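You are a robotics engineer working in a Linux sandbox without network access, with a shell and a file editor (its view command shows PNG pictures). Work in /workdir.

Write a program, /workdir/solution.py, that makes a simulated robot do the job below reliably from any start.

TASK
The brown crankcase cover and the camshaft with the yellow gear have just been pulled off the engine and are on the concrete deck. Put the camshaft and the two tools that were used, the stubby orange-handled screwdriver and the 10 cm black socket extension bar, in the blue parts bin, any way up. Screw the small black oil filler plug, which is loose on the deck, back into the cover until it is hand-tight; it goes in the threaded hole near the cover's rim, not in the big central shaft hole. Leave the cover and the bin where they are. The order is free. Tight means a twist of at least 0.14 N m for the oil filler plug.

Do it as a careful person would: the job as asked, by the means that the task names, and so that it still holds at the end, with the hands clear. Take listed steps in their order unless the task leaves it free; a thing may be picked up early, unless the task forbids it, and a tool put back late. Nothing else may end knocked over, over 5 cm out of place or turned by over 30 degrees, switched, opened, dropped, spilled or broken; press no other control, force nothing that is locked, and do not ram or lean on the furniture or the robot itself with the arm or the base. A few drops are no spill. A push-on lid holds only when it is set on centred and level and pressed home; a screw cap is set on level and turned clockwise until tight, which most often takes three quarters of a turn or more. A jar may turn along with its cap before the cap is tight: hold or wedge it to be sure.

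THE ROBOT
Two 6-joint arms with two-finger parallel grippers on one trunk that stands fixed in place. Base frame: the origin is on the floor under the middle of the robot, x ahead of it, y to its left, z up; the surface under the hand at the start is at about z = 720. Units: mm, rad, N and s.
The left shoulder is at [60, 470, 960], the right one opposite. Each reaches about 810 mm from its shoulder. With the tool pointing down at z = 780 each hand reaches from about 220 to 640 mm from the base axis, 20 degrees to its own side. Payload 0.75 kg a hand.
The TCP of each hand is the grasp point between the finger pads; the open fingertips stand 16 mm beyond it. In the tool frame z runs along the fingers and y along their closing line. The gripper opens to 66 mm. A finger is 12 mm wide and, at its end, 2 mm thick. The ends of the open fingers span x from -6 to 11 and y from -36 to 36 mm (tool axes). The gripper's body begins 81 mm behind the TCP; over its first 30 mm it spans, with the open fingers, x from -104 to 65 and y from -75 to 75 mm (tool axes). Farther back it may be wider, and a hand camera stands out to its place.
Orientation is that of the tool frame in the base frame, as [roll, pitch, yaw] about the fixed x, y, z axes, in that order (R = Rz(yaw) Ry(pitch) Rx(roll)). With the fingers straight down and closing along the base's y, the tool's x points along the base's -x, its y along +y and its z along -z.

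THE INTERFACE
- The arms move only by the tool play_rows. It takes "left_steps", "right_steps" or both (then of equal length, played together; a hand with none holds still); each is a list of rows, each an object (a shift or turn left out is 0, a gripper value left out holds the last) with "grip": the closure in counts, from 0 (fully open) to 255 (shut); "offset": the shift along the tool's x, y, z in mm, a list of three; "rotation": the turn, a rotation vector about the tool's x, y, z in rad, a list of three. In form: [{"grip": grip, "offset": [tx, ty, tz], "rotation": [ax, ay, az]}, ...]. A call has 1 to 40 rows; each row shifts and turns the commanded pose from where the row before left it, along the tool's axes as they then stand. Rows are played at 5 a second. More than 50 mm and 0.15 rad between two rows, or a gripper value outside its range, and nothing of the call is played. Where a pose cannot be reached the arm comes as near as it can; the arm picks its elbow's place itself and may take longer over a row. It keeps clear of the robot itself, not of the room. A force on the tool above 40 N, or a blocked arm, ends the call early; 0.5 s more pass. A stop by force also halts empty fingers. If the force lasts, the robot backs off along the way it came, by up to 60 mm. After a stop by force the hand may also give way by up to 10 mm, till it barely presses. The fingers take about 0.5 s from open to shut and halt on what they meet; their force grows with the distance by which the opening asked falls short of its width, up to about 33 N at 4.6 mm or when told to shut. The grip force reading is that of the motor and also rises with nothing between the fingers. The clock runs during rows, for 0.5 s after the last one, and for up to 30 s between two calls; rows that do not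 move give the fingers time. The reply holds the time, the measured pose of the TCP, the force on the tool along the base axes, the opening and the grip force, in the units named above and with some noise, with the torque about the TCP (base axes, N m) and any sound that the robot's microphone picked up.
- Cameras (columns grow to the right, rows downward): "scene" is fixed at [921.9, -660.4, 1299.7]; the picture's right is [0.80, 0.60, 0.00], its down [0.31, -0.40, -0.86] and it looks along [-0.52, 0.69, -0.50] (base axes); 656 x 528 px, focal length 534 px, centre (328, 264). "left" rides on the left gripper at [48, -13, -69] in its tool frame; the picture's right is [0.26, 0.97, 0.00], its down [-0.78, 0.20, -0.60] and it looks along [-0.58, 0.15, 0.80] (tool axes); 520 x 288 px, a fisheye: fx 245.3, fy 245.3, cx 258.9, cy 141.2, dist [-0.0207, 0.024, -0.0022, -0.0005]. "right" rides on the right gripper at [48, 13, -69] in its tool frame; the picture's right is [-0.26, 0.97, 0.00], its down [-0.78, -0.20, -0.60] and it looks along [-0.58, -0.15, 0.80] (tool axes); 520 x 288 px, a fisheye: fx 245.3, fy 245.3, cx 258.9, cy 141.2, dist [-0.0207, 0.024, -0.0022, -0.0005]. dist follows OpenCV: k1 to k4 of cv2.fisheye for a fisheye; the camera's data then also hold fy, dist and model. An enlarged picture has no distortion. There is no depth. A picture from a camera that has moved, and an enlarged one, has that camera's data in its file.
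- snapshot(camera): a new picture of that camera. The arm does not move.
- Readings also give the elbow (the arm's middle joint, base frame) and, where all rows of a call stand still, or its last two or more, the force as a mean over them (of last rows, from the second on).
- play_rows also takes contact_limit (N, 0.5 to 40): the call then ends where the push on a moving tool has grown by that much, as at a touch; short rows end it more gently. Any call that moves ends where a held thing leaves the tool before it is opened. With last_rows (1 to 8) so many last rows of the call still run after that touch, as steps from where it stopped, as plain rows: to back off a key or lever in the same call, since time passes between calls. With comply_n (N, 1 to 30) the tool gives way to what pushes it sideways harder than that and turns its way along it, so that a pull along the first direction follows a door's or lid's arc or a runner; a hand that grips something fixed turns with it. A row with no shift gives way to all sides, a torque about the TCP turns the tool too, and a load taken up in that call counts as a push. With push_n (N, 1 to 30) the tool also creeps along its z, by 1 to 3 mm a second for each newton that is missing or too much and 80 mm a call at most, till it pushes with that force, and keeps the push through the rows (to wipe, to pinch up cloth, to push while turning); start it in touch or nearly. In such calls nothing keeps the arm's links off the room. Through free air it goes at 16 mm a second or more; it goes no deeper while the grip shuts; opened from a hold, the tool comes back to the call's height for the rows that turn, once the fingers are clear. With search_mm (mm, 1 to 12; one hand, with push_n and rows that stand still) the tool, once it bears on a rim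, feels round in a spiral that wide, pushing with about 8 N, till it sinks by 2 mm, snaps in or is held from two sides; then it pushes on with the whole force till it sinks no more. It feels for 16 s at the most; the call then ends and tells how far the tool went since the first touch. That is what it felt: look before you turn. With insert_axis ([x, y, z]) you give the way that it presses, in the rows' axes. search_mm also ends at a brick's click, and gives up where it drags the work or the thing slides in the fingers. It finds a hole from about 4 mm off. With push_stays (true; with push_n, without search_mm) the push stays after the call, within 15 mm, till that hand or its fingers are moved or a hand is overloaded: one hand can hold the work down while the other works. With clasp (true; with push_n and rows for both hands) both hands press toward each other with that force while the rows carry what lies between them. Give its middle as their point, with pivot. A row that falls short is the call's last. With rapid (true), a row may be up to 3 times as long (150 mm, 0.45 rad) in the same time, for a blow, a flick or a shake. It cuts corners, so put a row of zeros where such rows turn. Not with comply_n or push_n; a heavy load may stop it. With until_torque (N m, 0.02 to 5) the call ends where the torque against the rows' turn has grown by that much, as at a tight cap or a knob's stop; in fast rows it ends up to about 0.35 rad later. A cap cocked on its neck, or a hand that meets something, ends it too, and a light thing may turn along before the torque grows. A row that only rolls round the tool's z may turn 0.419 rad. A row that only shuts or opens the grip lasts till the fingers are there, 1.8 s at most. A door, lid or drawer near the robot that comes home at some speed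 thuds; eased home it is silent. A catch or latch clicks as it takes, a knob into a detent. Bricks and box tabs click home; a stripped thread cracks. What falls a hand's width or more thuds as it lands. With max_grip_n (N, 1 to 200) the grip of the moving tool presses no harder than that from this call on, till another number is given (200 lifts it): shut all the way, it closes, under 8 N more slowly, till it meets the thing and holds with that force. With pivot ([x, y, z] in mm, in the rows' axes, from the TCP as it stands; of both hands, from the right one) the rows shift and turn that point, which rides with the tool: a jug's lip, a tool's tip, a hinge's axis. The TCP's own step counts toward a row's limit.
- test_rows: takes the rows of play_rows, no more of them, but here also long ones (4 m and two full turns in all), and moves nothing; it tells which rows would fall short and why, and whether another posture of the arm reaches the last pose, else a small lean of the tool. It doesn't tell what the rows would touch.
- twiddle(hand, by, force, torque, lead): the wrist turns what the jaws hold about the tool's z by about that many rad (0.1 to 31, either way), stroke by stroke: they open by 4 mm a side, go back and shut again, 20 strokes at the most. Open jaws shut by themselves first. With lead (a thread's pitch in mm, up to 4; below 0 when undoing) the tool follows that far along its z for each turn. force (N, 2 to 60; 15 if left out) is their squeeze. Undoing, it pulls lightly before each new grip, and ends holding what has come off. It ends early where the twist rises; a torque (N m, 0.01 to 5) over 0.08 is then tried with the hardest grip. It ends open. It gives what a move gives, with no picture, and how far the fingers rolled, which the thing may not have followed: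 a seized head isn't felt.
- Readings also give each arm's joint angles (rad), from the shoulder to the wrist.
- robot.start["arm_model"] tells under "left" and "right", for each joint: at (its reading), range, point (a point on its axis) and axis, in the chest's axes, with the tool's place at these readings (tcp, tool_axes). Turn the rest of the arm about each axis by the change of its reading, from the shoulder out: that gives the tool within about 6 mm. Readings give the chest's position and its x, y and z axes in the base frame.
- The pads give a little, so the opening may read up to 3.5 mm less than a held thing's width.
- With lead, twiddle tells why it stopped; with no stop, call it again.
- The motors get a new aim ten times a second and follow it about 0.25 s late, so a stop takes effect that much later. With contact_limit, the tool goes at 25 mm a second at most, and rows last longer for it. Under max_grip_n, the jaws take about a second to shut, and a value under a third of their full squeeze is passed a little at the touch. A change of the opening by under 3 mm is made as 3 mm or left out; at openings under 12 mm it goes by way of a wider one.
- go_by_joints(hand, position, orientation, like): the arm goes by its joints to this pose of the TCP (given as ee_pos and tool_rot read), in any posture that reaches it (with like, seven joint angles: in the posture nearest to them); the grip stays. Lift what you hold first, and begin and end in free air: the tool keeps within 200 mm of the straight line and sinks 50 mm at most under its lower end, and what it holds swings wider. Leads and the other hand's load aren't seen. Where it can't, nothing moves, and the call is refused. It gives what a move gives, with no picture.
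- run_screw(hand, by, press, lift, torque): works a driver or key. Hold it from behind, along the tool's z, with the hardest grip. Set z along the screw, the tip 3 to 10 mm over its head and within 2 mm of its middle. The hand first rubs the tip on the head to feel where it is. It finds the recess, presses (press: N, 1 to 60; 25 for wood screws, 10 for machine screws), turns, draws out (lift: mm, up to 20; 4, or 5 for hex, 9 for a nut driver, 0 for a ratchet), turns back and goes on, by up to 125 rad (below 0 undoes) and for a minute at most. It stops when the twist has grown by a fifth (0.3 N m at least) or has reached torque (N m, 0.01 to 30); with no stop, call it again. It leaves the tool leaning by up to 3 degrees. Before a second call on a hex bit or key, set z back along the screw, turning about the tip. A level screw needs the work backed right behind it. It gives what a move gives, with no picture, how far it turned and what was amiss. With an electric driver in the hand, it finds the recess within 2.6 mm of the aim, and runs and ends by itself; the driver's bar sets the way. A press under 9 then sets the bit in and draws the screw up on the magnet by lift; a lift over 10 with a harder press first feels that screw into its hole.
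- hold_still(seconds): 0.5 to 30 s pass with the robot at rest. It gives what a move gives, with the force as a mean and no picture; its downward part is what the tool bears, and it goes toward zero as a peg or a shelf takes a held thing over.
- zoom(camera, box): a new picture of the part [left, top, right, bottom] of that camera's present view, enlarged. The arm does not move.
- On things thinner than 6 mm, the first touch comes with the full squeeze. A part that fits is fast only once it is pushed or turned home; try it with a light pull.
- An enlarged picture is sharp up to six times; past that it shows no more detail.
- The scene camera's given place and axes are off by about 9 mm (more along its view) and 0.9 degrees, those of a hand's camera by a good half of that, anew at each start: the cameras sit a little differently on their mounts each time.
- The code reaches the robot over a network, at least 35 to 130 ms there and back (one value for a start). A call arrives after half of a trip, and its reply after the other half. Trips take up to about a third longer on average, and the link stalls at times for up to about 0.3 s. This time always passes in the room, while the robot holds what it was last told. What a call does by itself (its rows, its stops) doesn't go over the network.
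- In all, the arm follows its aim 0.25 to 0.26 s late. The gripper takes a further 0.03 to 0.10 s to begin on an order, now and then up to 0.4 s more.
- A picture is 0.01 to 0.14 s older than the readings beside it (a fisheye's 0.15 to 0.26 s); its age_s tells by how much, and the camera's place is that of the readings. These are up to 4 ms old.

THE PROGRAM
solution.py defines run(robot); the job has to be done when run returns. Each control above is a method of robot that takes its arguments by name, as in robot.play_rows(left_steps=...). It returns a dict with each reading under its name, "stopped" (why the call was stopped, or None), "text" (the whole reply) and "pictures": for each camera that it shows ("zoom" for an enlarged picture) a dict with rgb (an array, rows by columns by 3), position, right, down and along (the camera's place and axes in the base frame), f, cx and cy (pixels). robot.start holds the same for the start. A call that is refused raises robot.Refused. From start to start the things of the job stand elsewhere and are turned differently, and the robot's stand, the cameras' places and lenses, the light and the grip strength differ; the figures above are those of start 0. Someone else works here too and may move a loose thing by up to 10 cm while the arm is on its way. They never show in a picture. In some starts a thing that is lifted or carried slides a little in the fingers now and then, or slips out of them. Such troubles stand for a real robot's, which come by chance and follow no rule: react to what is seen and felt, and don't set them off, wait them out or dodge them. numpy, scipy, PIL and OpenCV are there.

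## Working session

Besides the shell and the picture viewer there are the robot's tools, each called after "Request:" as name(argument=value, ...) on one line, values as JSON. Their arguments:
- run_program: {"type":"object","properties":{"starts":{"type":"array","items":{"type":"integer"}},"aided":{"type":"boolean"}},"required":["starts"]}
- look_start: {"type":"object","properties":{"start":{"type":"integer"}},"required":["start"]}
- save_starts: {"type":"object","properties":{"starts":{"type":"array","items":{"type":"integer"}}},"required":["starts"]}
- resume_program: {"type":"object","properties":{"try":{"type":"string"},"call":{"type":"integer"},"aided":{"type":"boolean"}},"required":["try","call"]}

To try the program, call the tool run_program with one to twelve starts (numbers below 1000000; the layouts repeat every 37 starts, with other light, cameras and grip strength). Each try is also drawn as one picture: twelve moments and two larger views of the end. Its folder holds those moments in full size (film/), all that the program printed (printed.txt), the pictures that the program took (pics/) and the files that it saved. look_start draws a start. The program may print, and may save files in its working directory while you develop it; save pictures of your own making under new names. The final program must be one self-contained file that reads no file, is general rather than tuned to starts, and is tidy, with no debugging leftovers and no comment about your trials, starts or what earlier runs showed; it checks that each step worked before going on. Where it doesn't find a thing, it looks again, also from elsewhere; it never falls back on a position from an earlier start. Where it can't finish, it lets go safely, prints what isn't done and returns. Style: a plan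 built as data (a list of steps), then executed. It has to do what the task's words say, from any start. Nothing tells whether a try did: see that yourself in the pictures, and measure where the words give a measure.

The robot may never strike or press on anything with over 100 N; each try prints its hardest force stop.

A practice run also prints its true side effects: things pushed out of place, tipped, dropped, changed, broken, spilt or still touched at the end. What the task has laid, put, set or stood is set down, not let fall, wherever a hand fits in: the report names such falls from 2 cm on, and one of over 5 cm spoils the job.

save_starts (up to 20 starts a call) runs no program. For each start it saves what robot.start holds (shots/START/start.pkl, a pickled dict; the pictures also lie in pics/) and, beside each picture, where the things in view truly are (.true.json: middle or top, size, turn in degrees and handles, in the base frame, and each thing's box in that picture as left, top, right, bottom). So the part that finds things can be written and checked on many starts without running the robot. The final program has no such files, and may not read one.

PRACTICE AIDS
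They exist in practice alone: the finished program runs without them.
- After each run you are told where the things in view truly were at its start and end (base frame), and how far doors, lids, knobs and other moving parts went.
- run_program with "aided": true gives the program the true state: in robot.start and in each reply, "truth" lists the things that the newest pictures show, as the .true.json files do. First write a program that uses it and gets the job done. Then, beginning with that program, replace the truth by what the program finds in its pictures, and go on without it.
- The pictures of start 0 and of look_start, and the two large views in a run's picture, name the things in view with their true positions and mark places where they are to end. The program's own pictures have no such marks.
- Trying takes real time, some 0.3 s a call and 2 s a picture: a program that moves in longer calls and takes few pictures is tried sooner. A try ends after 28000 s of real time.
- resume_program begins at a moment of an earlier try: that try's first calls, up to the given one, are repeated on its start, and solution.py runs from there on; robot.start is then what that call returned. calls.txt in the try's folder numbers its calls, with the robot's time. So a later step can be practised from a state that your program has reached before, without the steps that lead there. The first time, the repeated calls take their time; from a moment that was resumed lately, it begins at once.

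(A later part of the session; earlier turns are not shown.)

```bash
cd /workdir && cat src/a_geom.py src/b_arm.py
```

```text
import contextlib
import copy
import functools
import itertools
from collections import namedtuple

import cv2
import numpy as np
from scipy.spatial import ConvexHull
from scipy.spatial.transform import Rotation

DECK = 720.0
UP = np.array([0.0, 0.0, 1.0])
FINGERS_DOWN = np.diag([-1.0, 1.0, -1.0])
HANDS = ("left", "right")


class Trouble(Exception):
    """A step did not work out."""


# ---------------------------------------------------------------- geometry

def turn(vector):
    return cv2.Rodrigues(np.asarray(vector, float))[0]


def turn_vector(matrix):
    return Rotation.from_matrix(matrix).as_rotvec()


def yaw_turn(angle):
    return turn([0.0, 0.0, angle])


def unit(vector):
    vector = np.asarray(vector, float)
    return vector / np.linalg.norm(vector, axis=-1, keepdims=True)


def cross(a, b):
    return np.array([a[1] * b[2] - a[2] * b[1], a[2] * b[0] - a[0] * b[2], a[0] * b[1] - a[1] * b[0]])


def level(angle):
    return np.array([np.cos(angle), np.sin(angle), 0.0])


def heading(vector):
    return float(np.arctan2(vector[1], vector[0]))


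def wrap(angle, period=2 * np.pi):
    return (angle + period / 2) % period - period / 2


class Pose:
    """A place p and axes R (as columns)."""

    def __init__(self, p, R=np.eye(3)):
        self.p, self.R = np.array(p, float), np.array(R, float)

    def __matmul__(self, other):
        return Pose(self.p + self.R @ other.p, self.R @ other.R)

    def __call__(self, points):
        return np.asarray(points, float) @ self.R.T + self.p

    def inverse(self):
        return Pose(-self.R.T @ self.p, self.R.T)

    def shifted(self, shift):
        return Pose(self.p + shift, self.R)

    def turned(self, vector, about):
        matrix = turn(vector)
        return Pose(about + matrix @ (self.p - about), matrix @ self.R)

    def nudged(self, step):
        return self @ Pose(step[:3], turn(step[3:]))

    def toward(self, other, share):
        return Pose(self.p + share * (other.p - self.p),
                    self.R @ turn(share * turn_vector(self.R.T @ other.R)))

    def gap(self, other):
        return (np.linalg.norm(other.p - self.p),
                np.linalg.norm(turn_vector(self.R.T @ other.R)))


def pointing_down(position, yaw=0.0, lean=0.0, lean_to=0.0):
    """Tool pose facing yaw, with the fingertips leaning out toward lean_to."""
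    tilt = turn(lean * cross(level(lean_to), UP))
    return Pose(position, tilt @ yaw_turn(yaw) @ FINGERS_DOWN)


class Chain:
    """Kinematics of one arm."""

    JOINTS = [0, 1, 3, 4, 5, 6]

    def __init__(self, start, hand):
        model = start["arm_model"][hand]
        chest = Pose(start["chest position"], np.transpose(start["chest axes"]))
        self.zero = np.array(model["at"])[self.JOINTS]
        self.limits = np.array(model["range"])[self.JOINTS]
        self.points = chest(np.array(model["point"])[self.JOINTS])
        self.axes = unit(np.array(model["axis"])[self.JOINTS] @ chest.R.T)
        tool_axes = Rotation.from_matrix(np.transpose(model["tool_axes"])).as_matrix()
        self.tool = chest @ Pose(model["tcp"], tool_axes)
        self.shoulder = self.points[1]

    def links(self, q):
        """Tool pose, and a point on and the direction of each joint's axis."""
        R, t, points, axes = np.eye(3), np.zeros(3), [], []
        for point, axis, angle in zip(self.points, self.axes, q - self.zero):
            points.append(R @ point + t)
            axes.append(R @ axis)
            R = R @ turn(axis * angle)
            t = points[-1] - R @ point
        return Pose(t, R) @ self.tool, np.array(points), np.array(axes)

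    def forward(self, q):
        return self.links(q)[0]

    def inverse(self, goal, q):
        """Joint angles near q that give the goal, and the miss in mm."""
        for _ in range(40):
            pose, points, axes = self.links(q)
            error = np.r_[goal.p - pose.p, 200 * turn_vector(goal.R @ pose.R.T)]
            if np.linalg.norm(error) < 0.02:
                break
            J = np.vstack([np.cross(axes, pose.p - points).T, 200 * axes.T])
            step = np.linalg.solve(J.T @ J + 4 * np.eye(6), J.T @ error)
            q = q + step * min(1.0, 0.4 / np.abs(step).max())
        return q, np.linalg.norm(error)


# ---------------------------------------------------------------- cameras

class View:
    """An enlarged (undistorted) picture with its camera's pose."""

    def __init__(self, picture, hand=None, q=None):
        self.rgb, self.hand, self.q = picture["rgb"], hand, q
        axes = np.c_[picture["right"], picture["down"], picture["along"]]
        self.read_pose = Pose(picture["position"], Rotation.from_matrix(axes).as_matrix())
        self.pose = self.read_pose
        self.f = picture["f"]
        self.centre = np.array([picture["cx"], picture["cy"]]) - 0.5
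        self.clear = np.ones(self.rgb.shape[:2], np.uint8)
        self.tints = {}

    def project(self, points):
        local = (np.asarray(points, float) - self.pose.p) @ self.pose.R
        return local[..., :2] / np.maximum(local[..., 2:], 1e-2) * self.f + self.centre

    def directions(self, pixels):
        flat = (np.asarray(pixels, float) - self.centre) / self.f
        return np.concatenate([flat, np.ones(flat.shape[:-1] + (1,))], -1)

    def on_plane(self, pixels, z):
        rays = self.directions(pixels) @ self.pose.R.T
        return self.pose.p + rays * (z - self.pose.p[2]) / np.minimum(rays[..., 2:], -1e-3)

    def sample(self, image, points, method=cv2.INTER_LINEAR, outside=0):
        pixels = np.clip(self.project(points), -1e4, 1e4).astype(np.float32)
        return cv2.remap(image, pixels[..., 0], pixels[..., 1], method, borderValue=outside)


def plane_grid(low, high, step, z):
    x, y = np.meshgrid(np.arange(low[0], high[0], step), np.arange(low[1], high[1], step))
    return np.dstack([x, y, np.full(x.shape, z)])


# ---------------------------------------------------------------- calibration

def deck_marks(view):
    """Specks of the deck in a view: their pixels, places and descriptors."""
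    height = view.pose.p[2] - DECK
    middle = view.pose.p + 0.6 * height * view.pose.R[:, 2]
    grid = plane_grid(middle - 1.3 * height, middle + 1.3 * height, 0.9, DECK)
    grey = cv2.cvtColor(view.rgb, cv2.COLOR_RGB2GRAY)
    saturation = cv2.cvtColor(view.rgb, cv2.COLOR_RGB2HSV)[..., 1]
    plain = (grey > 0.5 * np.percentile(grey, 70)) & (saturation < np.median(saturation) + 45)
    plain = cv2.morphologyEx(plain.astype(np.uint8), cv2.MORPH_CLOSE, np.ones((5, 5)))
    plain = cv2.erode(plain, np.ones((9, 9)), borderValue=0)
    mask = view.sample(plain, grid, cv2.INTER_NEAREST)
    image = view.sample(grey.astype(np.float32), grid, cv2.INTER_CUBIC) * mask
    weight = cv2.GaussianBlur(mask.astype(np.float32), (0, 0), 11)
    ground = cv2.GaussianBlur(image, (0, 0), 11) / np.maximum(weight, 1e-3)
    specks = np.clip(128 + 900.0 * mask * (image / np.maximum(ground, 1) - 1), 0, 255)
    finder = cv2.SIFT_create(1500, contrastThreshold=0.02)
    keys, descriptors = finder.detectAndCompute(specks.astype(np.uint8), mask)
    if len(keys) < 20:
        return None
    places = grid[0, 0] + 0.9 * np.array([key.pt + (0.0,) for key in keys]) - [0.22, 0.22, 0]
    return view.project(places), places[:, :2], descriptors


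def common_marks(first, second):
    """Pixels of the same specks in two views."""
    found = cv2.BFMatcher().knnMatch(first[2], second[2], k=2)
    pairs = np.array([(a.queryIdx, a.trainIdx) for a, b in found
                      if a.distance < 0.8 * b.distance], int).reshape(-1, 2)
    pairs = pairs[np.linalg.norm(first[1][pairs[:, 0]] - second[1][pairs[:, 1]], axis=1) < 130]
    if len(pairs) < 16:
        return None
    _, fits = cv2.findHomography(first[1][pairs[:, 0]], second[1][pairs[:, 1]], cv2.RANSAC, 1.3)
    if fits is None or fits.sum() < 16:
        return None
    pairs = pairs[fits[:, 0] > 0]
    pairs = pairs[::max(1, len(pairs) // 50)]
    return first[0][pairs[:, 0]], second[0][pairs[:, 1]]


ERROR_SPREAD = np.r_[0.010, 0.006, 0.006, 0.06, 0.06, 0.04,   # joint offsets
                     5.0, 5.0, 1.5, 0.005, 0.005,             # shift and tilt of the arm's foot
                     5.0, 5.0, 5.0, 0.007, 0.007, 0.007]      # the camera's mount


def true_foot(chain, errors):
    """The rigid shift by which an arm's foot differs from the model."""
    return Pose(errors[6:9]).turned([errors[9], errors[10], 0.0], chain.shoulder)


def true_camera(chain, errors, view):
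    tool = true_foot(chain, errors) @ chain.forward(view.q + errors[:6])
    return (tool @ chain.forward(view.q).inverse() @ view.read_pose).nudged(errors[11:])


def calibrate(chains, views):
    """Errors of each arm under which all views agree on the deck; the views get their true poses."""
    marks = [deck_marks(view) for view in views]
    links = []
    for i, j in itertools.combinations(range(len(views)), 2):
        if marks[i] and marks[j] and views[i].pose.gap(views[j].pose)[0] < 520:
            shared = common_marks(marks[i], marks[j])
            if shared:
                links.append((i, j, views[i].directions(shared[0]), views[j].directions(shared[1])))
    if not links:
        raise Trouble("the deck's texture could not be followed from view to view")
    owner = [np.concatenate([[link[k]] * len(link[2]) for link in links]) for k in (0, 1)]
    rays = [np.concatenate([link[k] for link in links]) for k in (2, 3)]
    count = len(ERROR_SPREAD)
    spread = np.r_[ERROR_SPREAD, ERROR_SPREAD, ([0.25] * 3 + [0.001] * 3) * len(views)]
    x = np.zeros(len(spread))

    def camera(view, values):
        return true_camera(chains[view.hand], values[:count], view).nudged(values[count:])

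    def ground(pose, directions):
        along = directions @ pose.R.T
        return pose.p[:2] + along[:, :2] * (DECK - pose.p[2]) / along[:, 2:]

    columns = [np.r_[count * HANDS.index(view.hand) + np.arange(count), 2 * count + 6 * n + np.arange(6)]
               for n, view in enumerate(views)]
    for tolerance in (30, 10, 3, 1, 0.6, 0.6, 0.6):
        misses, J = np.zeros((len(owner[0]), 2)), np.zeros((len(owner[0]), 2, len(x)))
        for n, (view, own) in enumerate(zip(views, columns)):
            values = (x * spread)[own]
            poses = [camera(view, values + step) for step in np.diag(1e-3 * spread[own])]
            for side, sign in ((0, 1), (1, -1)):
                seen = owner[side] == n
                places = ground(camera(view, values), rays[side][seen])
                misses[seen] += sign * places
                for column, pose in zip(own, poses):
                    J[seen, :, column] += sign * (ground(pose, rays[side][seen]) - places) / 1e-3
        weights = 1 / (0.6 * np.sqrt(1 + (misses ** 2).sum(1) / tolerance ** 2))
        J = (J * weights[:, None, None]).reshape(-1, len(x))
        x -= np.linalg.solve(J.T @ J + np.eye(len(x)), J.T @ (misses * weights[:, None]).ravel() + x)
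    for view, own in zip(views, columns):
        view.pose = camera(view, (x * spread)[own])
    return dict(zip(HANDS, (x * spread)[:2 * count].reshape(2, -1)))


# ---------------------------------------------------------------- arms

WIDE_BOX = [80, 0, 440, 150]
FULL_OPENING = 66.0
JOINT_PACE = np.array([0.045, 0.045, 0.06, 0.09, 0.09, 0.12])
SETTLING = np.diag([1, 1, 0.6, 70, 70, 40])
SHOULDER_JOINT, ROLL_JOINT = np.eye(6)[[1, 5]]
PLATE_FRONT, PLATE_HEIGHTS = 182.0, (880.0, 912.0)


def joint_line(start, end):
    return np.linspace(start, end, int(np.abs((end - start) / JOINT_PACE).max()) + 2)[1:]


class Arm:
    """One arm, moved in calibrated coordinates with its joints' friction allowed for."""

    def __init__(self, cell, hand):
        self.cell, self.robot, self.hand = cell, cell.robot, hand
        self.side = 1 if hand == "left" else -1
        self.chain = Chain(cell.robot.start, hand)
        self.errors = np.zeros(len(ERROR_SPREAD))
        self.lens = cell.robot.start["pictures"][hand]
        axes = np.c_[self.lens["right"], self.lens["down"], self.lens["along"]]
        self.mount = self.read_pose().inverse() @ Pose(self.lens["position"], axes)
        self.drift, self.stickiness = np.zeros(6), np.ones(6)
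        self.aim, self.adrift = self.q, True
        self.least_bend = 0.6
        self.load = self.held = None

    def reading(self, name):
        return self.cell.state[f"{self.hand}_{name}"]

    def read_pose(self):
        return Pose(self.reading("ee_pos"), Rotation.from_euler("xyz", self.reading("tool_rot")).as_matrix())

    @property
    def q(self):
        """Joint angles, refined by the tool's pose, which is read more finely."""
        return self.chain.inverse(self.read_pose(), np.array(self.reading("joint angles"))[Chain.JOINTS])[0]

    @property
    def shoulder(self):
        return self.chain.shoulder + self.errors[6:9]

    @property
    def pose(self):
        return self.tool_at(self.q)

    @property
    def twist(self):
        """Torque against a clockwise roll of the hand."""
        return -np.dot(self.reading("moment"), self.pose.R[:, 2])

    @property
    def opening(self):
        return self.reading("grip_width")

    def tool_at(self, q):
        return true_foot(self.chain, self.errors) @ self.chain.forward(q + self.errors[:6])

    def camera_at(self, tool):
        return (tool @ self.mount).nudged(self.errors[11:])

    def bearing(self, point):
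        return heading(point - self.shoulder)

    def joints_for(self, goal, near=None, extra=0.0):
        """Joint readings that put the tool at the goal with the elbow bent this much extra, or None."""
        if near is None:
            out = self.bearing(goal.p)
            roll = wrap(heading(goal.R[:, 1]) - np.pi / 2 - out)
            near = np.array([-self.side * out, 0.4, 1.3, 0.0, 1.2, self.side * roll])
        goal = true_foot(self.chain, self.errors).inverse() @ goal
        q, miss = self.chain.inverse(goal, near + self.errors[:6])
        q, spare = q - self.errors[:6], 0.036 + 0.06 * extra
        inside = np.all((q > self.chain.limits[:, 0] + spare) & (q < self.chain.limits[:, 1] - spare))
        return q if miss < 0.1 and inside and q[2] > self.least_bend + extra and q[4] > 3 * spare else None

    def reach(self, goal, near=None, extra=0.0):
        q = self.joints_for(goal, near, extra)
        if q is None:
            raise Trouble(f"the {self.hand} arm cannot reach {goal.p.round()}")
        return q

    def band(self, q):
        """Middle and half width of the range in which a joint's aim leaves it at rest."""
        wrist = self.chain.links(q)[1][4]
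        stretch = np.linalg.norm((wrist - self.chain.shoulder)[:2]) / 100 - 4.5
        middle = np.array([0.5, -21.5 - 5.6 * stretch, -6, 0, 0, 1])
        half = np.array([2.5, 18 + 2 * stretch, 6, 2, 3.5, 3])
        return 1e-3 * middle + self.drift, 1e-3 * half * self.stickiness

    def aim_for(self, q, slack):
        """The aim that holds the joints at q; slack is -1 or 1 for a joint that moves."""
        middle, half = self.band(q)
        return q + middle + half * slack

    def learn(self, slack):
        """Correct the band from how far the joints that have just moved trail their aim."""
        middle, half = self.band(self.q)
        surprise = np.where(np.abs(slack) == 1, np.clip(self.aim - self.q - middle - half * slack, -0.01, 0.01), 0)
        self.drift += 0.4 * surprise
        self.stickiness = np.clip(self.stickiness * (1 + 0.15 * slack * surprise / half), 0.4, 2.5)

    def jump(self, q):
        """Go by the joints, through free air; this also ties the robot's commanded pose to the aim."""
        self.aim = self.aim_for(q, np.clip((q - self.q) / 0.02, -1, 1))
        pose = self.chain.forward(self.aim)
        self.adrift = bool(self.cell.call("go_by_joints", hand=self.hand, position=pose.p.tolist(),
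                                          orientation=Rotation.from_matrix(pose.R).as_euler("xyz").tolist(),
                                          like=np.insert(self.aim, 2, 0.0).tolist()))

    def play(self, aims):
        """Play rows that lead through the given joint aims; tells why they were stopped."""
        rows, last = [], self.chain.forward(self.aim)
        for aim in aims:
            start, end = last, self.chain.forward(aim)
            shift, angle = start.gap(end)
            parts = int(max(shift / 45, angle / 0.14)) + 1
            for k in range(parts):
                pose = start.toward(end, (k + 1) / parts)
                step = last.inverse() @ pose
                rows.append({"offset": step.p.tolist(), "rotation": turn_vector(step.R).tolist()})
                last = pose
        self.aim = aims[-1]
        for first in range(0, len(rows), 40):
            stopped = self.cell.call("play_rows", **{f"{self.hand}_steps": rows[first:first + 40]})
            if stopped:
                self.aim, self.adrift = self.q, True
                return stopped
        return None

    def lead(self, path, free=True):
        """Lead the joints along a path of joint angles; free tells that nothing is touched."""
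        q, aims = self.q, []
        middle, half = self.band(q)
        slack = np.clip((self.aim - q - middle) / half, -1, 1)
        for ahead in path:
            slack, q = np.clip(slack + (ahead - q) / 0.0015, -1, 1), ahead
            aims.append(self.aim_for(q, slack))
        stopped = self.play(aims + aims[-1:])
        if stopped:
            if self.q[2] < self.least_bend + 0.4:   # in a stretched arm, friction alone can read as a hard push
                self.least_bend = min(self.least_bend + 0.08, 0.84)
            raise Trouble(f"the {self.hand} arm was stopped: {stopped}")
        if free:
            self.learn(slack * (np.abs(path[-1] - path[max(-len(path), -4)]) > 0.005))

    def line(self, q, goals, pace):
        """Joint angles from q along straight lines through the goals, pace mm apart."""
        path, last = [q], self.tool_at(q)
        for goal in goals:
            shift, angle = last.gap(goal)
            parts = int(max(shift, 200 * angle) / pace) + 1
            for k in range(parts):
                path.append(self.reach(last.toward(goal, (k + 1) / parts), path[-1], extra=-0.3))
            last = goal
        return path[1:]

    def follow(self, goals, pace=20.0, free=True):
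        self.lead(self.line(self.q, goals, pace), free)

    def ways_up(self, q):
        """Paths that raise the hand from q, straight up or by the shoulder; the first one stays put."""
        ways = [[q]]
        for angle, height in ((0.15, 60), (0.3, 130), (0.5, 200)):
            if q[1] - angle > self.chain.limits[1, 0] + 0.07:
                ways.append([q, *joint_line(q, q - angle * SHOULDER_JOINT)])
            with contextlib.suppress(Trouble):
                ways.append([q, *self.line(q, [self.tool_at(q).shifted(height * UP)], 20.0)])
        return ways

    def bear_down(self, share):
        """Take the strain off the joints, so that they do not creep, but for a light push down by the shoulder."""
        self.play([self.aim_for(self.q, share * SHOULDER_JOINT)] * 2)

    def settle(self, goal, tolerance=1.0, tip=(0, 0, 0), tries=4):
        """Work a point of the tool onto its goal, moving as few joints as will do; each try asks for less."""
        for tried in range(tries):
            pose, (_, points, axes) = self.pose, self.chain.links(self.q + self.errors[:6])
            error = SETTLING @ np.r_[goal(tip) - pose(tip), turn_vector(goal.R @ pose.R.T)]
            if np.linalg.norm(error) < tolerance * (1 + 0.25 * tried):
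                return
            J = SETTLING @ np.vstack([np.cross(axes, pose(tip) - points).T, axes.T])
            options = []
            for moving in itertools.product((0.0, 1.0), repeat=6):
                step = np.linalg.lstsq(J * moving, error, rcond=None)[0] * moving
                jitter = 0.0017 * np.linalg.norm(J * moving)
                options.append((np.hypot(np.linalg.norm(J @ step - error), jitter) + 20 * np.abs(step).max(), step))
            step = min(options[1:], key=lambda option: option[0])[1]
            middle, half = self.band(self.q)
            way = np.sign(step)
            lag = np.maximum(way * (self.aim - self.q - middle), 0.8 * half)
            self.play([np.where(way == 0, self.aim, self.q + step + middle + way * lag)] * 2)

    def grip(self, opening, force=200):
        closure = int(round(255 * (1 - opening / FULL_OPENING)))
        self.cell.call("play_rows", **{f"{self.hand}_steps": [{"grip": closure}]}, max_grip_n=force)

    def in_the_way(self, with_load=True):
        """The parts, in the tool frame, that block the camera's view."""
        return fingers(self.opening) + [self.held(part) for part in (self.load.body if self.load and with_load else [])]

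    def visible(self, groups):
        """For each group of points in the tool frame, the share that the camera sees."""
        view = View(self.lens)
        view.pose = self.camera_at(Pose([0, 0, 0]))
        return view.sample(1 - draw_parts(view, self.in_the_way()), groups, cv2.INTER_NEAREST).mean(1)

    def look(self, target=None, radius=0.0, at_load=False):
        """A wide view, or an enlarged one of a ball round the target."""
        box = WIDE_BOX
        if target is not None:
            local = self.camera_at(self.pose).inverse()(target)
            angle = np.arctan2(np.hypot(*local[:2]), local[2])
            middle = self.lens["f"] * angle * unit(local[:2]) + [self.lens["cx"], self.lens["cy"]]
            half = max(self.lens["f"] * np.arctan(radius / np.linalg.norm(local)), 35)
            size = self.lens["rgb"].shape[1::-1]
            box = np.r_[np.clip(middle - half, 0, np.subtract(size, 20)), np.clip(middle + half, 20, size)]
        reply = self.robot.zoom(camera=self.hand, box=[int(edge) for edge in box])
        view = View(reply["pictures"]["zoom"], self.hand, self.q)
        view.pose = true_camera(self.chain, self.errors, view)
        hidden = draw_parts(view, map(self.pose, self.in_the_way(not at_load)))
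        pixels = np.dstack(np.indices(hidden.shape)[::-1])
        for z in PLATE_HEIGHTS:
            hidden |= (view.pose.p[2] > z) & (view.on_plane(pixels, z)[..., 0] < PLATE_FRONT)
        view.clear = 1 - cv2.dilate(hidden, np.ones((5, 5)))
        return view
```

```bash
cd /workdir && cat src/c_vision.py src/d_things.py
```

```text
# ---------------------------------------------------------------- outlines

# How far inside its outline, in mm, a highlight may hide a colour.
GLINT = {"gloss": 3.5, "orange": 5.0, "yellow": 3.0, "blue": 4.0}


def disc(radius, z, x=0.0, y=0.0, corners=32):
    angles = np.linspace(0, 2 * np.pi, corners, endpoint=False)
    return np.c_[x + radius * np.cos(angles), y + radius * np.sin(angles), np.full(corners, z)]


def rod(radius, low, high, end_radius=None):
    return np.vstack([disc(radius, low), disc(end_radius or radius, high)])


def block(xs, ys, zs):
    return np.array(list(itertools.product(xs, ys, zs)), float)


def fingers(opening):
    """Convex parts that enclose both fingers, in the tool frame."""
    half = opening / 2
    tip = np.vstack([block((-3.5, 8.5), (half - 0.3, half + 2.5), (16,)),
                     block((-15, 21), (half, half + 23), (-30,))])
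    root = np.vstack([tip[4:], block((-24, 30), (half, half + 29), (-46, -72))])
    return [part * (1, side, 1) for part in (tip, root) for side in (1, -1)]


def ramp(values, low, high):
    return np.clip((values - low) / (high - low), 0, 1)


def tint(view, name):
    """How strongly each pixel of the view shows the named colour."""
    if name not in view.tints:
        r, g, b = cv2.GaussianBlur(view.rgb.astype(np.float32), (0, 0), 0.7).transpose(2, 0, 1)
        brightest = np.maximum(np.maximum(r, g), b)
        if name == "blue":
            image = ramp((b - r) / (b + r + 25), 0.09, 0.24)
        elif name == "yellow":
            image = ramp((np.minimum(r, 1.25 * g) - b) / (r + 15), 0.42, 0.62)
        elif name == "orange":
            image = np.sqrt(ramp((r - np.maximum(g, b)) / (r + g + 25), 0.06, 0.36))
        else:
            image = 0.75 * np.log((np.percentile(brightest, 75) + 12) / (brightest + 12))
        view.tints[name] = image.astype(np.float32)
    return view.tints[name]


def draw_parts(view, parts):
    mask = np.zeros(view.rgb.shape[:2], np.uint8)
    for part in parts:
        ahead = part[(part - view.pose.p) @ view.pose.R[:, 2] > 1]
        if len(ahead) > 2:
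            corners = np.clip(view.project(ahead), -2e4, 2e4).round().astype(np.int32)
            cv2.fillConvexPoly(mask, cv2.convexHull(corners), 1)
    return mask


def pick_pixels(image, pixels, method=cv2.INTER_LINEAR):
    pixels = np.clip(pixels, -1e4, 1e4).astype(np.float32).reshape(len(pixels), -1, 2)
    return cv2.remap(image, pixels[..., 0], pixels[..., 1], method, borderMode=cv2.BORDER_REPLICATE)


def outline(view, parts, pose, count=120):
    """Points (in the thing's frame) on the visible outline, with outward normals in the picture."""
    hulls = []
    for part in parts:
        if np.min((pose(part) - view.pose.p) @ view.pose.R[:, 2]) < 10:
            return np.zeros((0, 3)), np.zeros((0, 2))
        pixels = view.project(pose(part))
        order = cv2.convexHull(pixels.astype(np.float32), returnPoints=False)[:, 0]
        edges = np.roll(pixels[order], -1, 0) - pixels[order]
        lengths = np.maximum(np.linalg.norm(edges, axis=1), 1e-6)
        hulls.append((part[order], pixels[order], edges[:, ::-1] * (1, -1) / lengths[:, None], lengths))
    around = cv2.arcLength(cv2.convexHull(np.vstack([hull[1] for hull in hulls]).astype(np.float32)), True)
    spacing = np.clip(min(around, sum(hull[3].sum() for hull in hulls)) / count, 1.5, 12)
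    points, normals = [], []
    for hull in hulls:
        corners, _, outward, lengths = hull
        marks = np.r_[0, np.cumsum(lengths)]
        along = np.arange(spacing / 2, marks[-1], spacing)
        edge = np.searchsorted(marks, along) - 1
        share = ((along - marks[edge]) / lengths[edge])[:, None]
        own = corners[edge] * (1 - share) + np.roll(corners, -1, 0)[edge] * share
        pixels = view.project(pose(own))
        keep = np.all((pixels > 2) & (pixels < np.subtract(view.rgb.shape[1::-1], 3)), 1)
        beyond = pixels + 1.5 * outward[edge]
        for other in hulls:
            if other is not hull:
                keep &= (beyond @ other[2].T - (other[1] * other[2]).sum(1)).max(1) > 0
        if keep.any():
            keep &= pick_pixels(view.clear, pixels, cv2.INTER_NEAREST)[:, 0] > 0
        points.append(own[keep])
        normals.append(outward[edge][keep])
    return np.vstack(points), np.vstack(normals)


def edges_near(view, colour, pixels, normals, reach):
    """Offset along each normal to the likeliest place where the colour ends, and its strength."""
    steps = np.linspace(-reach, reach, 41)
    gap = max(1.2, reach / 8)
    line = pixels[:, None] + steps[:, None] * normals[:, None]
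    image, side = tint(view, colour), gap * normals[:, None]
    drop = pick_pixels(image, line - side) - pick_pixels(image, line + side)
    drop *= pick_pixels(view.clear, line - side, cv2.INTER_NEAREST)
    best = np.argmax(drop * np.exp(-0.7 * (steps / reach) ** 2), 1)
    strength = drop[np.arange(len(drop)), best]
    near = np.abs(steps - steps[best][:, None]) <= 1.5 * gap
    weights = near * np.maximum(drop - 0.6 * strength[:, None], 0) + 1e-9
    return (weights * steps).sum(1) / weights.sum(1), strength


def traces(views, layers, pose):
    """For each view and colour: the outline's points, their pixels and normals, and the pixels per mm."""
    for view, (colour, parts) in itertools.product(views, layers):
        points, normals = outline(view, parts, pose)
        pixels = view.project(pose(points))
        if colour == "bore":
            near_rim = (normals * (view.project(pose(points) - UP) - pixels)).sum(1) > 0
            points, pixels, normals = points[near_rim], pixels[near_rim], normals[near_rim]
        if len(points) >= 4:
            yield view, colour, points, pixels, normals, view.f / np.mean((pose(points) - view.pose.p) @ view.pose.R[:, 2])


def in_view(views, layers, pose):
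    """Tell whether the views show enough of the outline's place to judge by."""
    return sum(len(points) for _, _, points, *_ in traces(views, layers, pose)) >= 30


def outline_share(views, layers, pose):
    """The share of the outline at which the colour ends, all sides counting alike; 0 if too little is in view."""
    found, weights = [], []
    for view, colour, _, pixels, normals, scale in traces(views, layers, pose):
        steps = max(1.5, 1.2 * scale) + np.r_[0, np.linspace(0, GLINT.get(colour, 0) * scale, 6)]
        steps[1:] *= -1
        shades = pick_pixels(tint(view, colour), pixels[:, None] + steps[:, None] * normals[:, None])
        found += list(shades[:, 1:].max(1) - shades[:, 0] > 0.22)
        weights += list(1 / (4 + (np.maximum(normals @ normals.T, 0) ** 4).sum(1)))
    return np.average(found, weights=weights) if len(found) >= 20 else 0.0


def fit_outline(views, layers, pose, spread, reach):
    """Fit a thing's pose to its outline in the views; gives the pose and the share of the outline found.

    layers: (colour, convex parts) pairs. spread: how far the pose may change, along and about
    the base axes. reach: first search range in mm.
    """
    start, spread, x = pose, np.asarray(spread, float), np.zeros(6)
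    reaches = np.geomspace(reach, 1.5, int(np.log(reach) / 0.3) + 2)

    def moved(values):
        return start.turned(values[3:] * spread[3:], start.p).shifted(values[:3] * spread[:3])

    for reach in np.r_[reaches[0], reaches, reaches[-1]]:
        normal, pull = np.eye(6), -x
        trials = [moved(x + 1e-3 * step) for step in np.eye(6)]
        for view, colour, points, pixels, normals, scale in traces(views, layers, moved(x)):
            offset, strength = edges_near(view, colour, pixels, normals, max(3.5, reach * scale))
            noise = max(0.6, 0.3 * reach * scale)
            J = np.array([((view.project(trial(points)) - pixels) * normals).sum(1) for trial in trials]) / (1e-3 * noise)
            weights = min(1, 12 / len(points)) * ramp(strength, 0.1, 0.45) / (1 + (offset / noise) ** 2)
            normal, pull = normal + (J * weights) @ J.T, pull + J @ (weights * offset / noise)
        x = x + np.linalg.solve(normal, pull)
    return moved(x), outline_share(views, layers, moved(x))


# ---------------------------------------------------------------- things

BIN_FLOOR, BIN_RIM = 4.0, 125.0
BOSS_TOP = 56.0
THREAD_START, THREAD_END = BOSS_TOP - 8.3, BOSS_TOP - 11.8
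FLANGE_TOP, TAB_THICKNESS = 16.7, 5.8

# Where a thing is taken: the stretch of its axis, its width there, how far the closing line
# may be turned about the axis, the height over the ground that the fingertips keep, and the
# greatest lean that is welcome (below 0 the camera is on the low side and sees the thing's foot).
Hold = namedtuple("Hold", "stretch width spin tips lean", defaults=(1.0,))


class Thing:
    """A thing's looks (coloured convex parts), its body and the ways it rests and is held."""

    def __init__(self, name, layers, body, rests=((0, 0),), turns=24, trust=0.6, standing=None, lying=None):
        self.name, self.layers, self.body, self.turns, self.trust = name, layers, body, turns, trust
        self.standing, self.lying = standing, lying
        self.corners = np.vstack(body)
        self.middle = (self.corners.min(0) + self.corners.max(0)) / 2
        self.radius = np.linalg.norm(self.corners - self.middle, axis=1).max()
        self.rests = [self.set_down(turn([0.0, tilt, 0.0]) @ yaw_turn(roll), np.zeros(3))
                      for tilt, roll in np.radians(rests)]
        self.pose, self.lost = None, True

    def set_down(self, axes, spot):
        """The pose with these axes that has the middle over the spot and touches its height."""
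        return Pose(spot - np.r_[axes[:2] @ self.middle, (self.corners @ axes[2]).min()], axes)

    @property
    def centre(self):
        return self.pose(self.middle)

    @property
    def upright(self):
        return self.pose.R[2, 2] > 0.8

    @property
    def hold(self):
        return self.standing if self.upright else self.lying


def bin_wall(xs, ys, top):
    flare = 1 + 0.04 * top / BIN_RIM
    return np.vstack([block(xs, ys, (0,)), block(xs, ys, (top,)) * (flare, flare, 1)])


def make_things():
    plug = [rod(9, 0, 11.8), rod(14.35, 11.8, FLANGE_TOP), block((-12.7, 12.7), (-2.7, 2.7), (FLANGE_TOP, 36.4))]
    bar = [rod(4.8, -32.4, 23.5), rod(4.8, 23.5, 37.8, 8.2), rod(8.2, 37.8, 50)]
    handle, cap = rod(13.7, -25, 25), rod(13.7, -47, -25)
    gear, shaft = rod(43, 103.5, 112.5), rod(9.7, 21, 103.5)
    tub = [bin_wall((-71, 71), (108, 112), BIN_RIM), bin_wall((-71, 71), (-112, 112), 70)]
    tub += [bin_wall(xs, (-112, 112), BIN_RIM) for xs in ((-71, -66), (66, 71))]
    walls = [block((-78, 78), (-122, -109), (0, 71)), block((-78, 78), (98, 122), (0, BIN_RIM))]
    walls += [block((side * x, side * 80), ys, (0, BIN_RIM))
              for side in (1, -1) for x, ys in ((68, (-122, 122)), (56, (-122, -108)))]
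    bolts = [(-43.5, -34.3), (90.5, -118), (198, -41.5), (55, 124), (-6.8, 56)]
    rim = np.array([(-54, -40), (90, -130), (158, -101), (210, -44), (178, 58), (53, 136), (-17, 62)])
    shell = np.vstack([np.c_[rim, np.full(len(rim), z)] for z in (0, 45)])
    things = [
        Thing("cover", [("bore", [disc(9, 53.4)]), ("dark", [disc(20, 51, 75)]),
                        ("bore", [disc(4.3, 30.6, x, y, 12) for x, y in bolts])],
              [shell, rod(14.5, 0, BOSS_TOP), rod(36, 0, 53) + (75, 0, 0)], turns=120, trust=0.65),
        Thing("bin", [("blue", tub)], walls, turns=48, trust=0.65),
        Thing("camshaft", [("yellow", [gear, shaft])], [gear, shaft, rod(7, 0, 147)], [(0, 0), (71, 0)],
              trust=0.5, standing=Hold((133, 136), 14, 1.6, 122), lying=Hold((55, 75), 19.4, 0.3, 16)),
        Thing("screwdriver", [("orange", [handle]), ("gloss", [cap])], [handle, cap, rod(3, 25, 60)],
              [(90, 0)], lying=Hold((-37, 15), 27.4, 0.6, 2.5)),
        Thing("bar", [("gloss", bar)], bar + [rod(4, -48, -32.4)], [(87.5, 0)], turns=48, trust=0.8,
              lying=Hold((-24, 14), 9.6, 0.25, 1.0)),
        Thing("plug", [("dark", plug)], plug,
              [(0, 0), (0, 45), (0, 90), (0, 135), (66, 0), (66, 90), (96, 0), (118, 90)], trust=0.75,
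              standing=Hold((28, 29), TAB_THICKNESS, 0.0, FLANGE_TOP + 3, -0.4),
              lying=Hold((14, 15), 28.7, 0.2, 2.5))]
    return {thing.name: thing for thing in things}


# ---------------------------------------------------------------- finding things

CELL = 2.0
SHOULDER, WORK_RADIUS = (60.0, 470.0), 720.0
CONTRAST = {"blue": 0.6, "yellow": 0.6, "orange": 0.6, "dark": 0.8, "gloss": 0.8, "bore": 0.5}
ON_DECK = [30, 30, 0.7, 0.005, 0.005, 0.4]


def evidence(views, colour, grid):
    """The colour of each point of the grid: its median over the views, or for the tall bin its least."""
    stack = np.empty((len(views), *grid.shape[:2]), np.float32)
    for layer, view in zip(stack, views):
        steep = unit(view.pose.p - grid)[..., 2] > 0.5
        seen = steep & (view.sample(view.clear, grid, cv2.INTER_NEAREST) > 0)
        layer[:] = np.where(seen, view.sample(tint(view, colour), grid), np.inf)
    stack.sort(0)
    count = np.isfinite(stack).sum(0, keepdims=True)
    ranks = (0 * count,) * 2 if colour == "blue" else (np.maximum(count - 1, 0) // 2, count // 2)
    middle = sum(np.take_along_axis(stack, rank, 0)[0] for rank in ranks)
    image = np.where(count[0] > 0, middle / 2, 0).astype(np.float32)
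    patch = cv2.getStructuringElement(cv2.MORPH_ELLIPSE, (25, 25))
    if colour in ("dark", "gloss", "bore"):
        return cv2.morphologyEx(image, cv2.MORPH_TOPHAT, patch)
    return cv2.morphologyEx(image, cv2.MORPH_CLOSE, patch) if colour == "blue" else image


def contrast_kernel(parts, pose):
    """Weights that take the mean over the parts' footprint less the mean round it."""
    half = int(max(np.abs(pose(part)[:, :2]).max() for part in parts) / CELL) + 8
    inside = np.zeros((2 * half + 1,) * 2, np.uint8)
    for part in parts:
        corners = cv2.convexHull((16 * (pose(part)[:, :2] / CELL + half)).round().astype(np.int32))
        cv2.fillConvexPoly(inside, corners, 1, shift=4)
    away = cv2.distanceTransform(1 - inside, cv2.DIST_L2, 3)
    around = (away > 1) & (away < 5)
    return (inside / inside.sum() - around / around.sum()).astype(np.float32)


def candidates(views, thing, rest, low, high, taken):
    """Likely poses of the thing in this rest within the region, away from the taken bodies."""
    border = int(thing.radius / CELL) + 6
    low, high = low - border * CELL, high + border * CELL
    heights = [rest(parts[0])[:, 2] for _, parts in thing.layers]
    grids = [plane_grid(low, high, CELL, DECK + max(z.mean(), z.max() - 15)) for z in heights]
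    maps = [evidence(views, colour, grid) / CONTRAST[colour] for (colour, _), grid in zip(thing.layers, grids)]
    turns = 1 if thing.standing and rest.R[2, 2] > 0.9 else thing.turns
    poses = [Pose([0, 0, 0], yaw_turn(2 * np.pi * k / turns)) @ rest for k in range(turns)]
    best, which = np.zeros_like(maps[0]), np.zeros(maps[0].shape, int)
    for k, pose in enumerate(poses):
        each = [cv2.filter2D(image, -1, contrast_kernel(parts, pose)) for image, (_, parts) in zip(maps, thing.layers)]
        score = np.min(each, 0) + 0.3 * np.mean(each, 0)
        which[score > best] = k
        best = np.maximum(best, score)
    best = np.pad(best[border:-border, border:-border], border)
    best *= np.hypot(grids[0][..., 0] - SHOULDER[0], np.abs(grids[0][..., 1]) - SHOULDER[1]) < WORK_RADIUS + thing.radius
    for body in taken:
        cv2.fillConvexPoly(best, cv2.convexHull(((body[:, :2] - low) / CELL).round().astype(np.int32)), 0)
    for _ in range(5):
        row, column = np.unravel_index(np.argmax(best), best.shape)
        if best[row, column] > 0.12:
            pose = poses[which[row, column]].shifted([*grids[0][row, column, :2], DECK])
            yield pose
            if turns > 1:
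                yield pose.turned(np.pi * UP, pose(thing.middle))
            cv2.circle(best, (int(column), int(row)), 15, 0, -1)


def best_views(views, point, count=6):
    """The views that show a point largest and from above."""
    def worth(view):
        pixel, ray = view.project(point), view.pose.p - point
        shown = np.all((pixel > 10) & (pixel < len(view.rgb) - 10)) and view.clear[int(pixel[1]), int(pixel[0])]
        return shown * view.f * ray[2] / (ray @ ray)
    return [view for view in sorted(views, key=worth, reverse=True)[:count] if worth(view) > 0]


def search(views, thing, low, high, taken, ground):
    """The pose of the thing that fits the views best, and the share of its outline found."""
    best = None, 0.0
    reach = 35 if thing.name == "bin" else 4 + thing.radius / 14
    for rest in thing.rests if views else []:
        if best[1] > 0.85 and rest.R[2, 2] < 0.9:
            break
        for pose in candidates(views, thing, rest.shifted(ground * UP), np.array(low), np.array(high), taken):
            fit = fit_outline(best_views(views, pose(thing.middle)), thing.layers, pose, ON_DECK, reach)
            best = max(best, fit, key=lambda fit: fit[1])
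    return best
```

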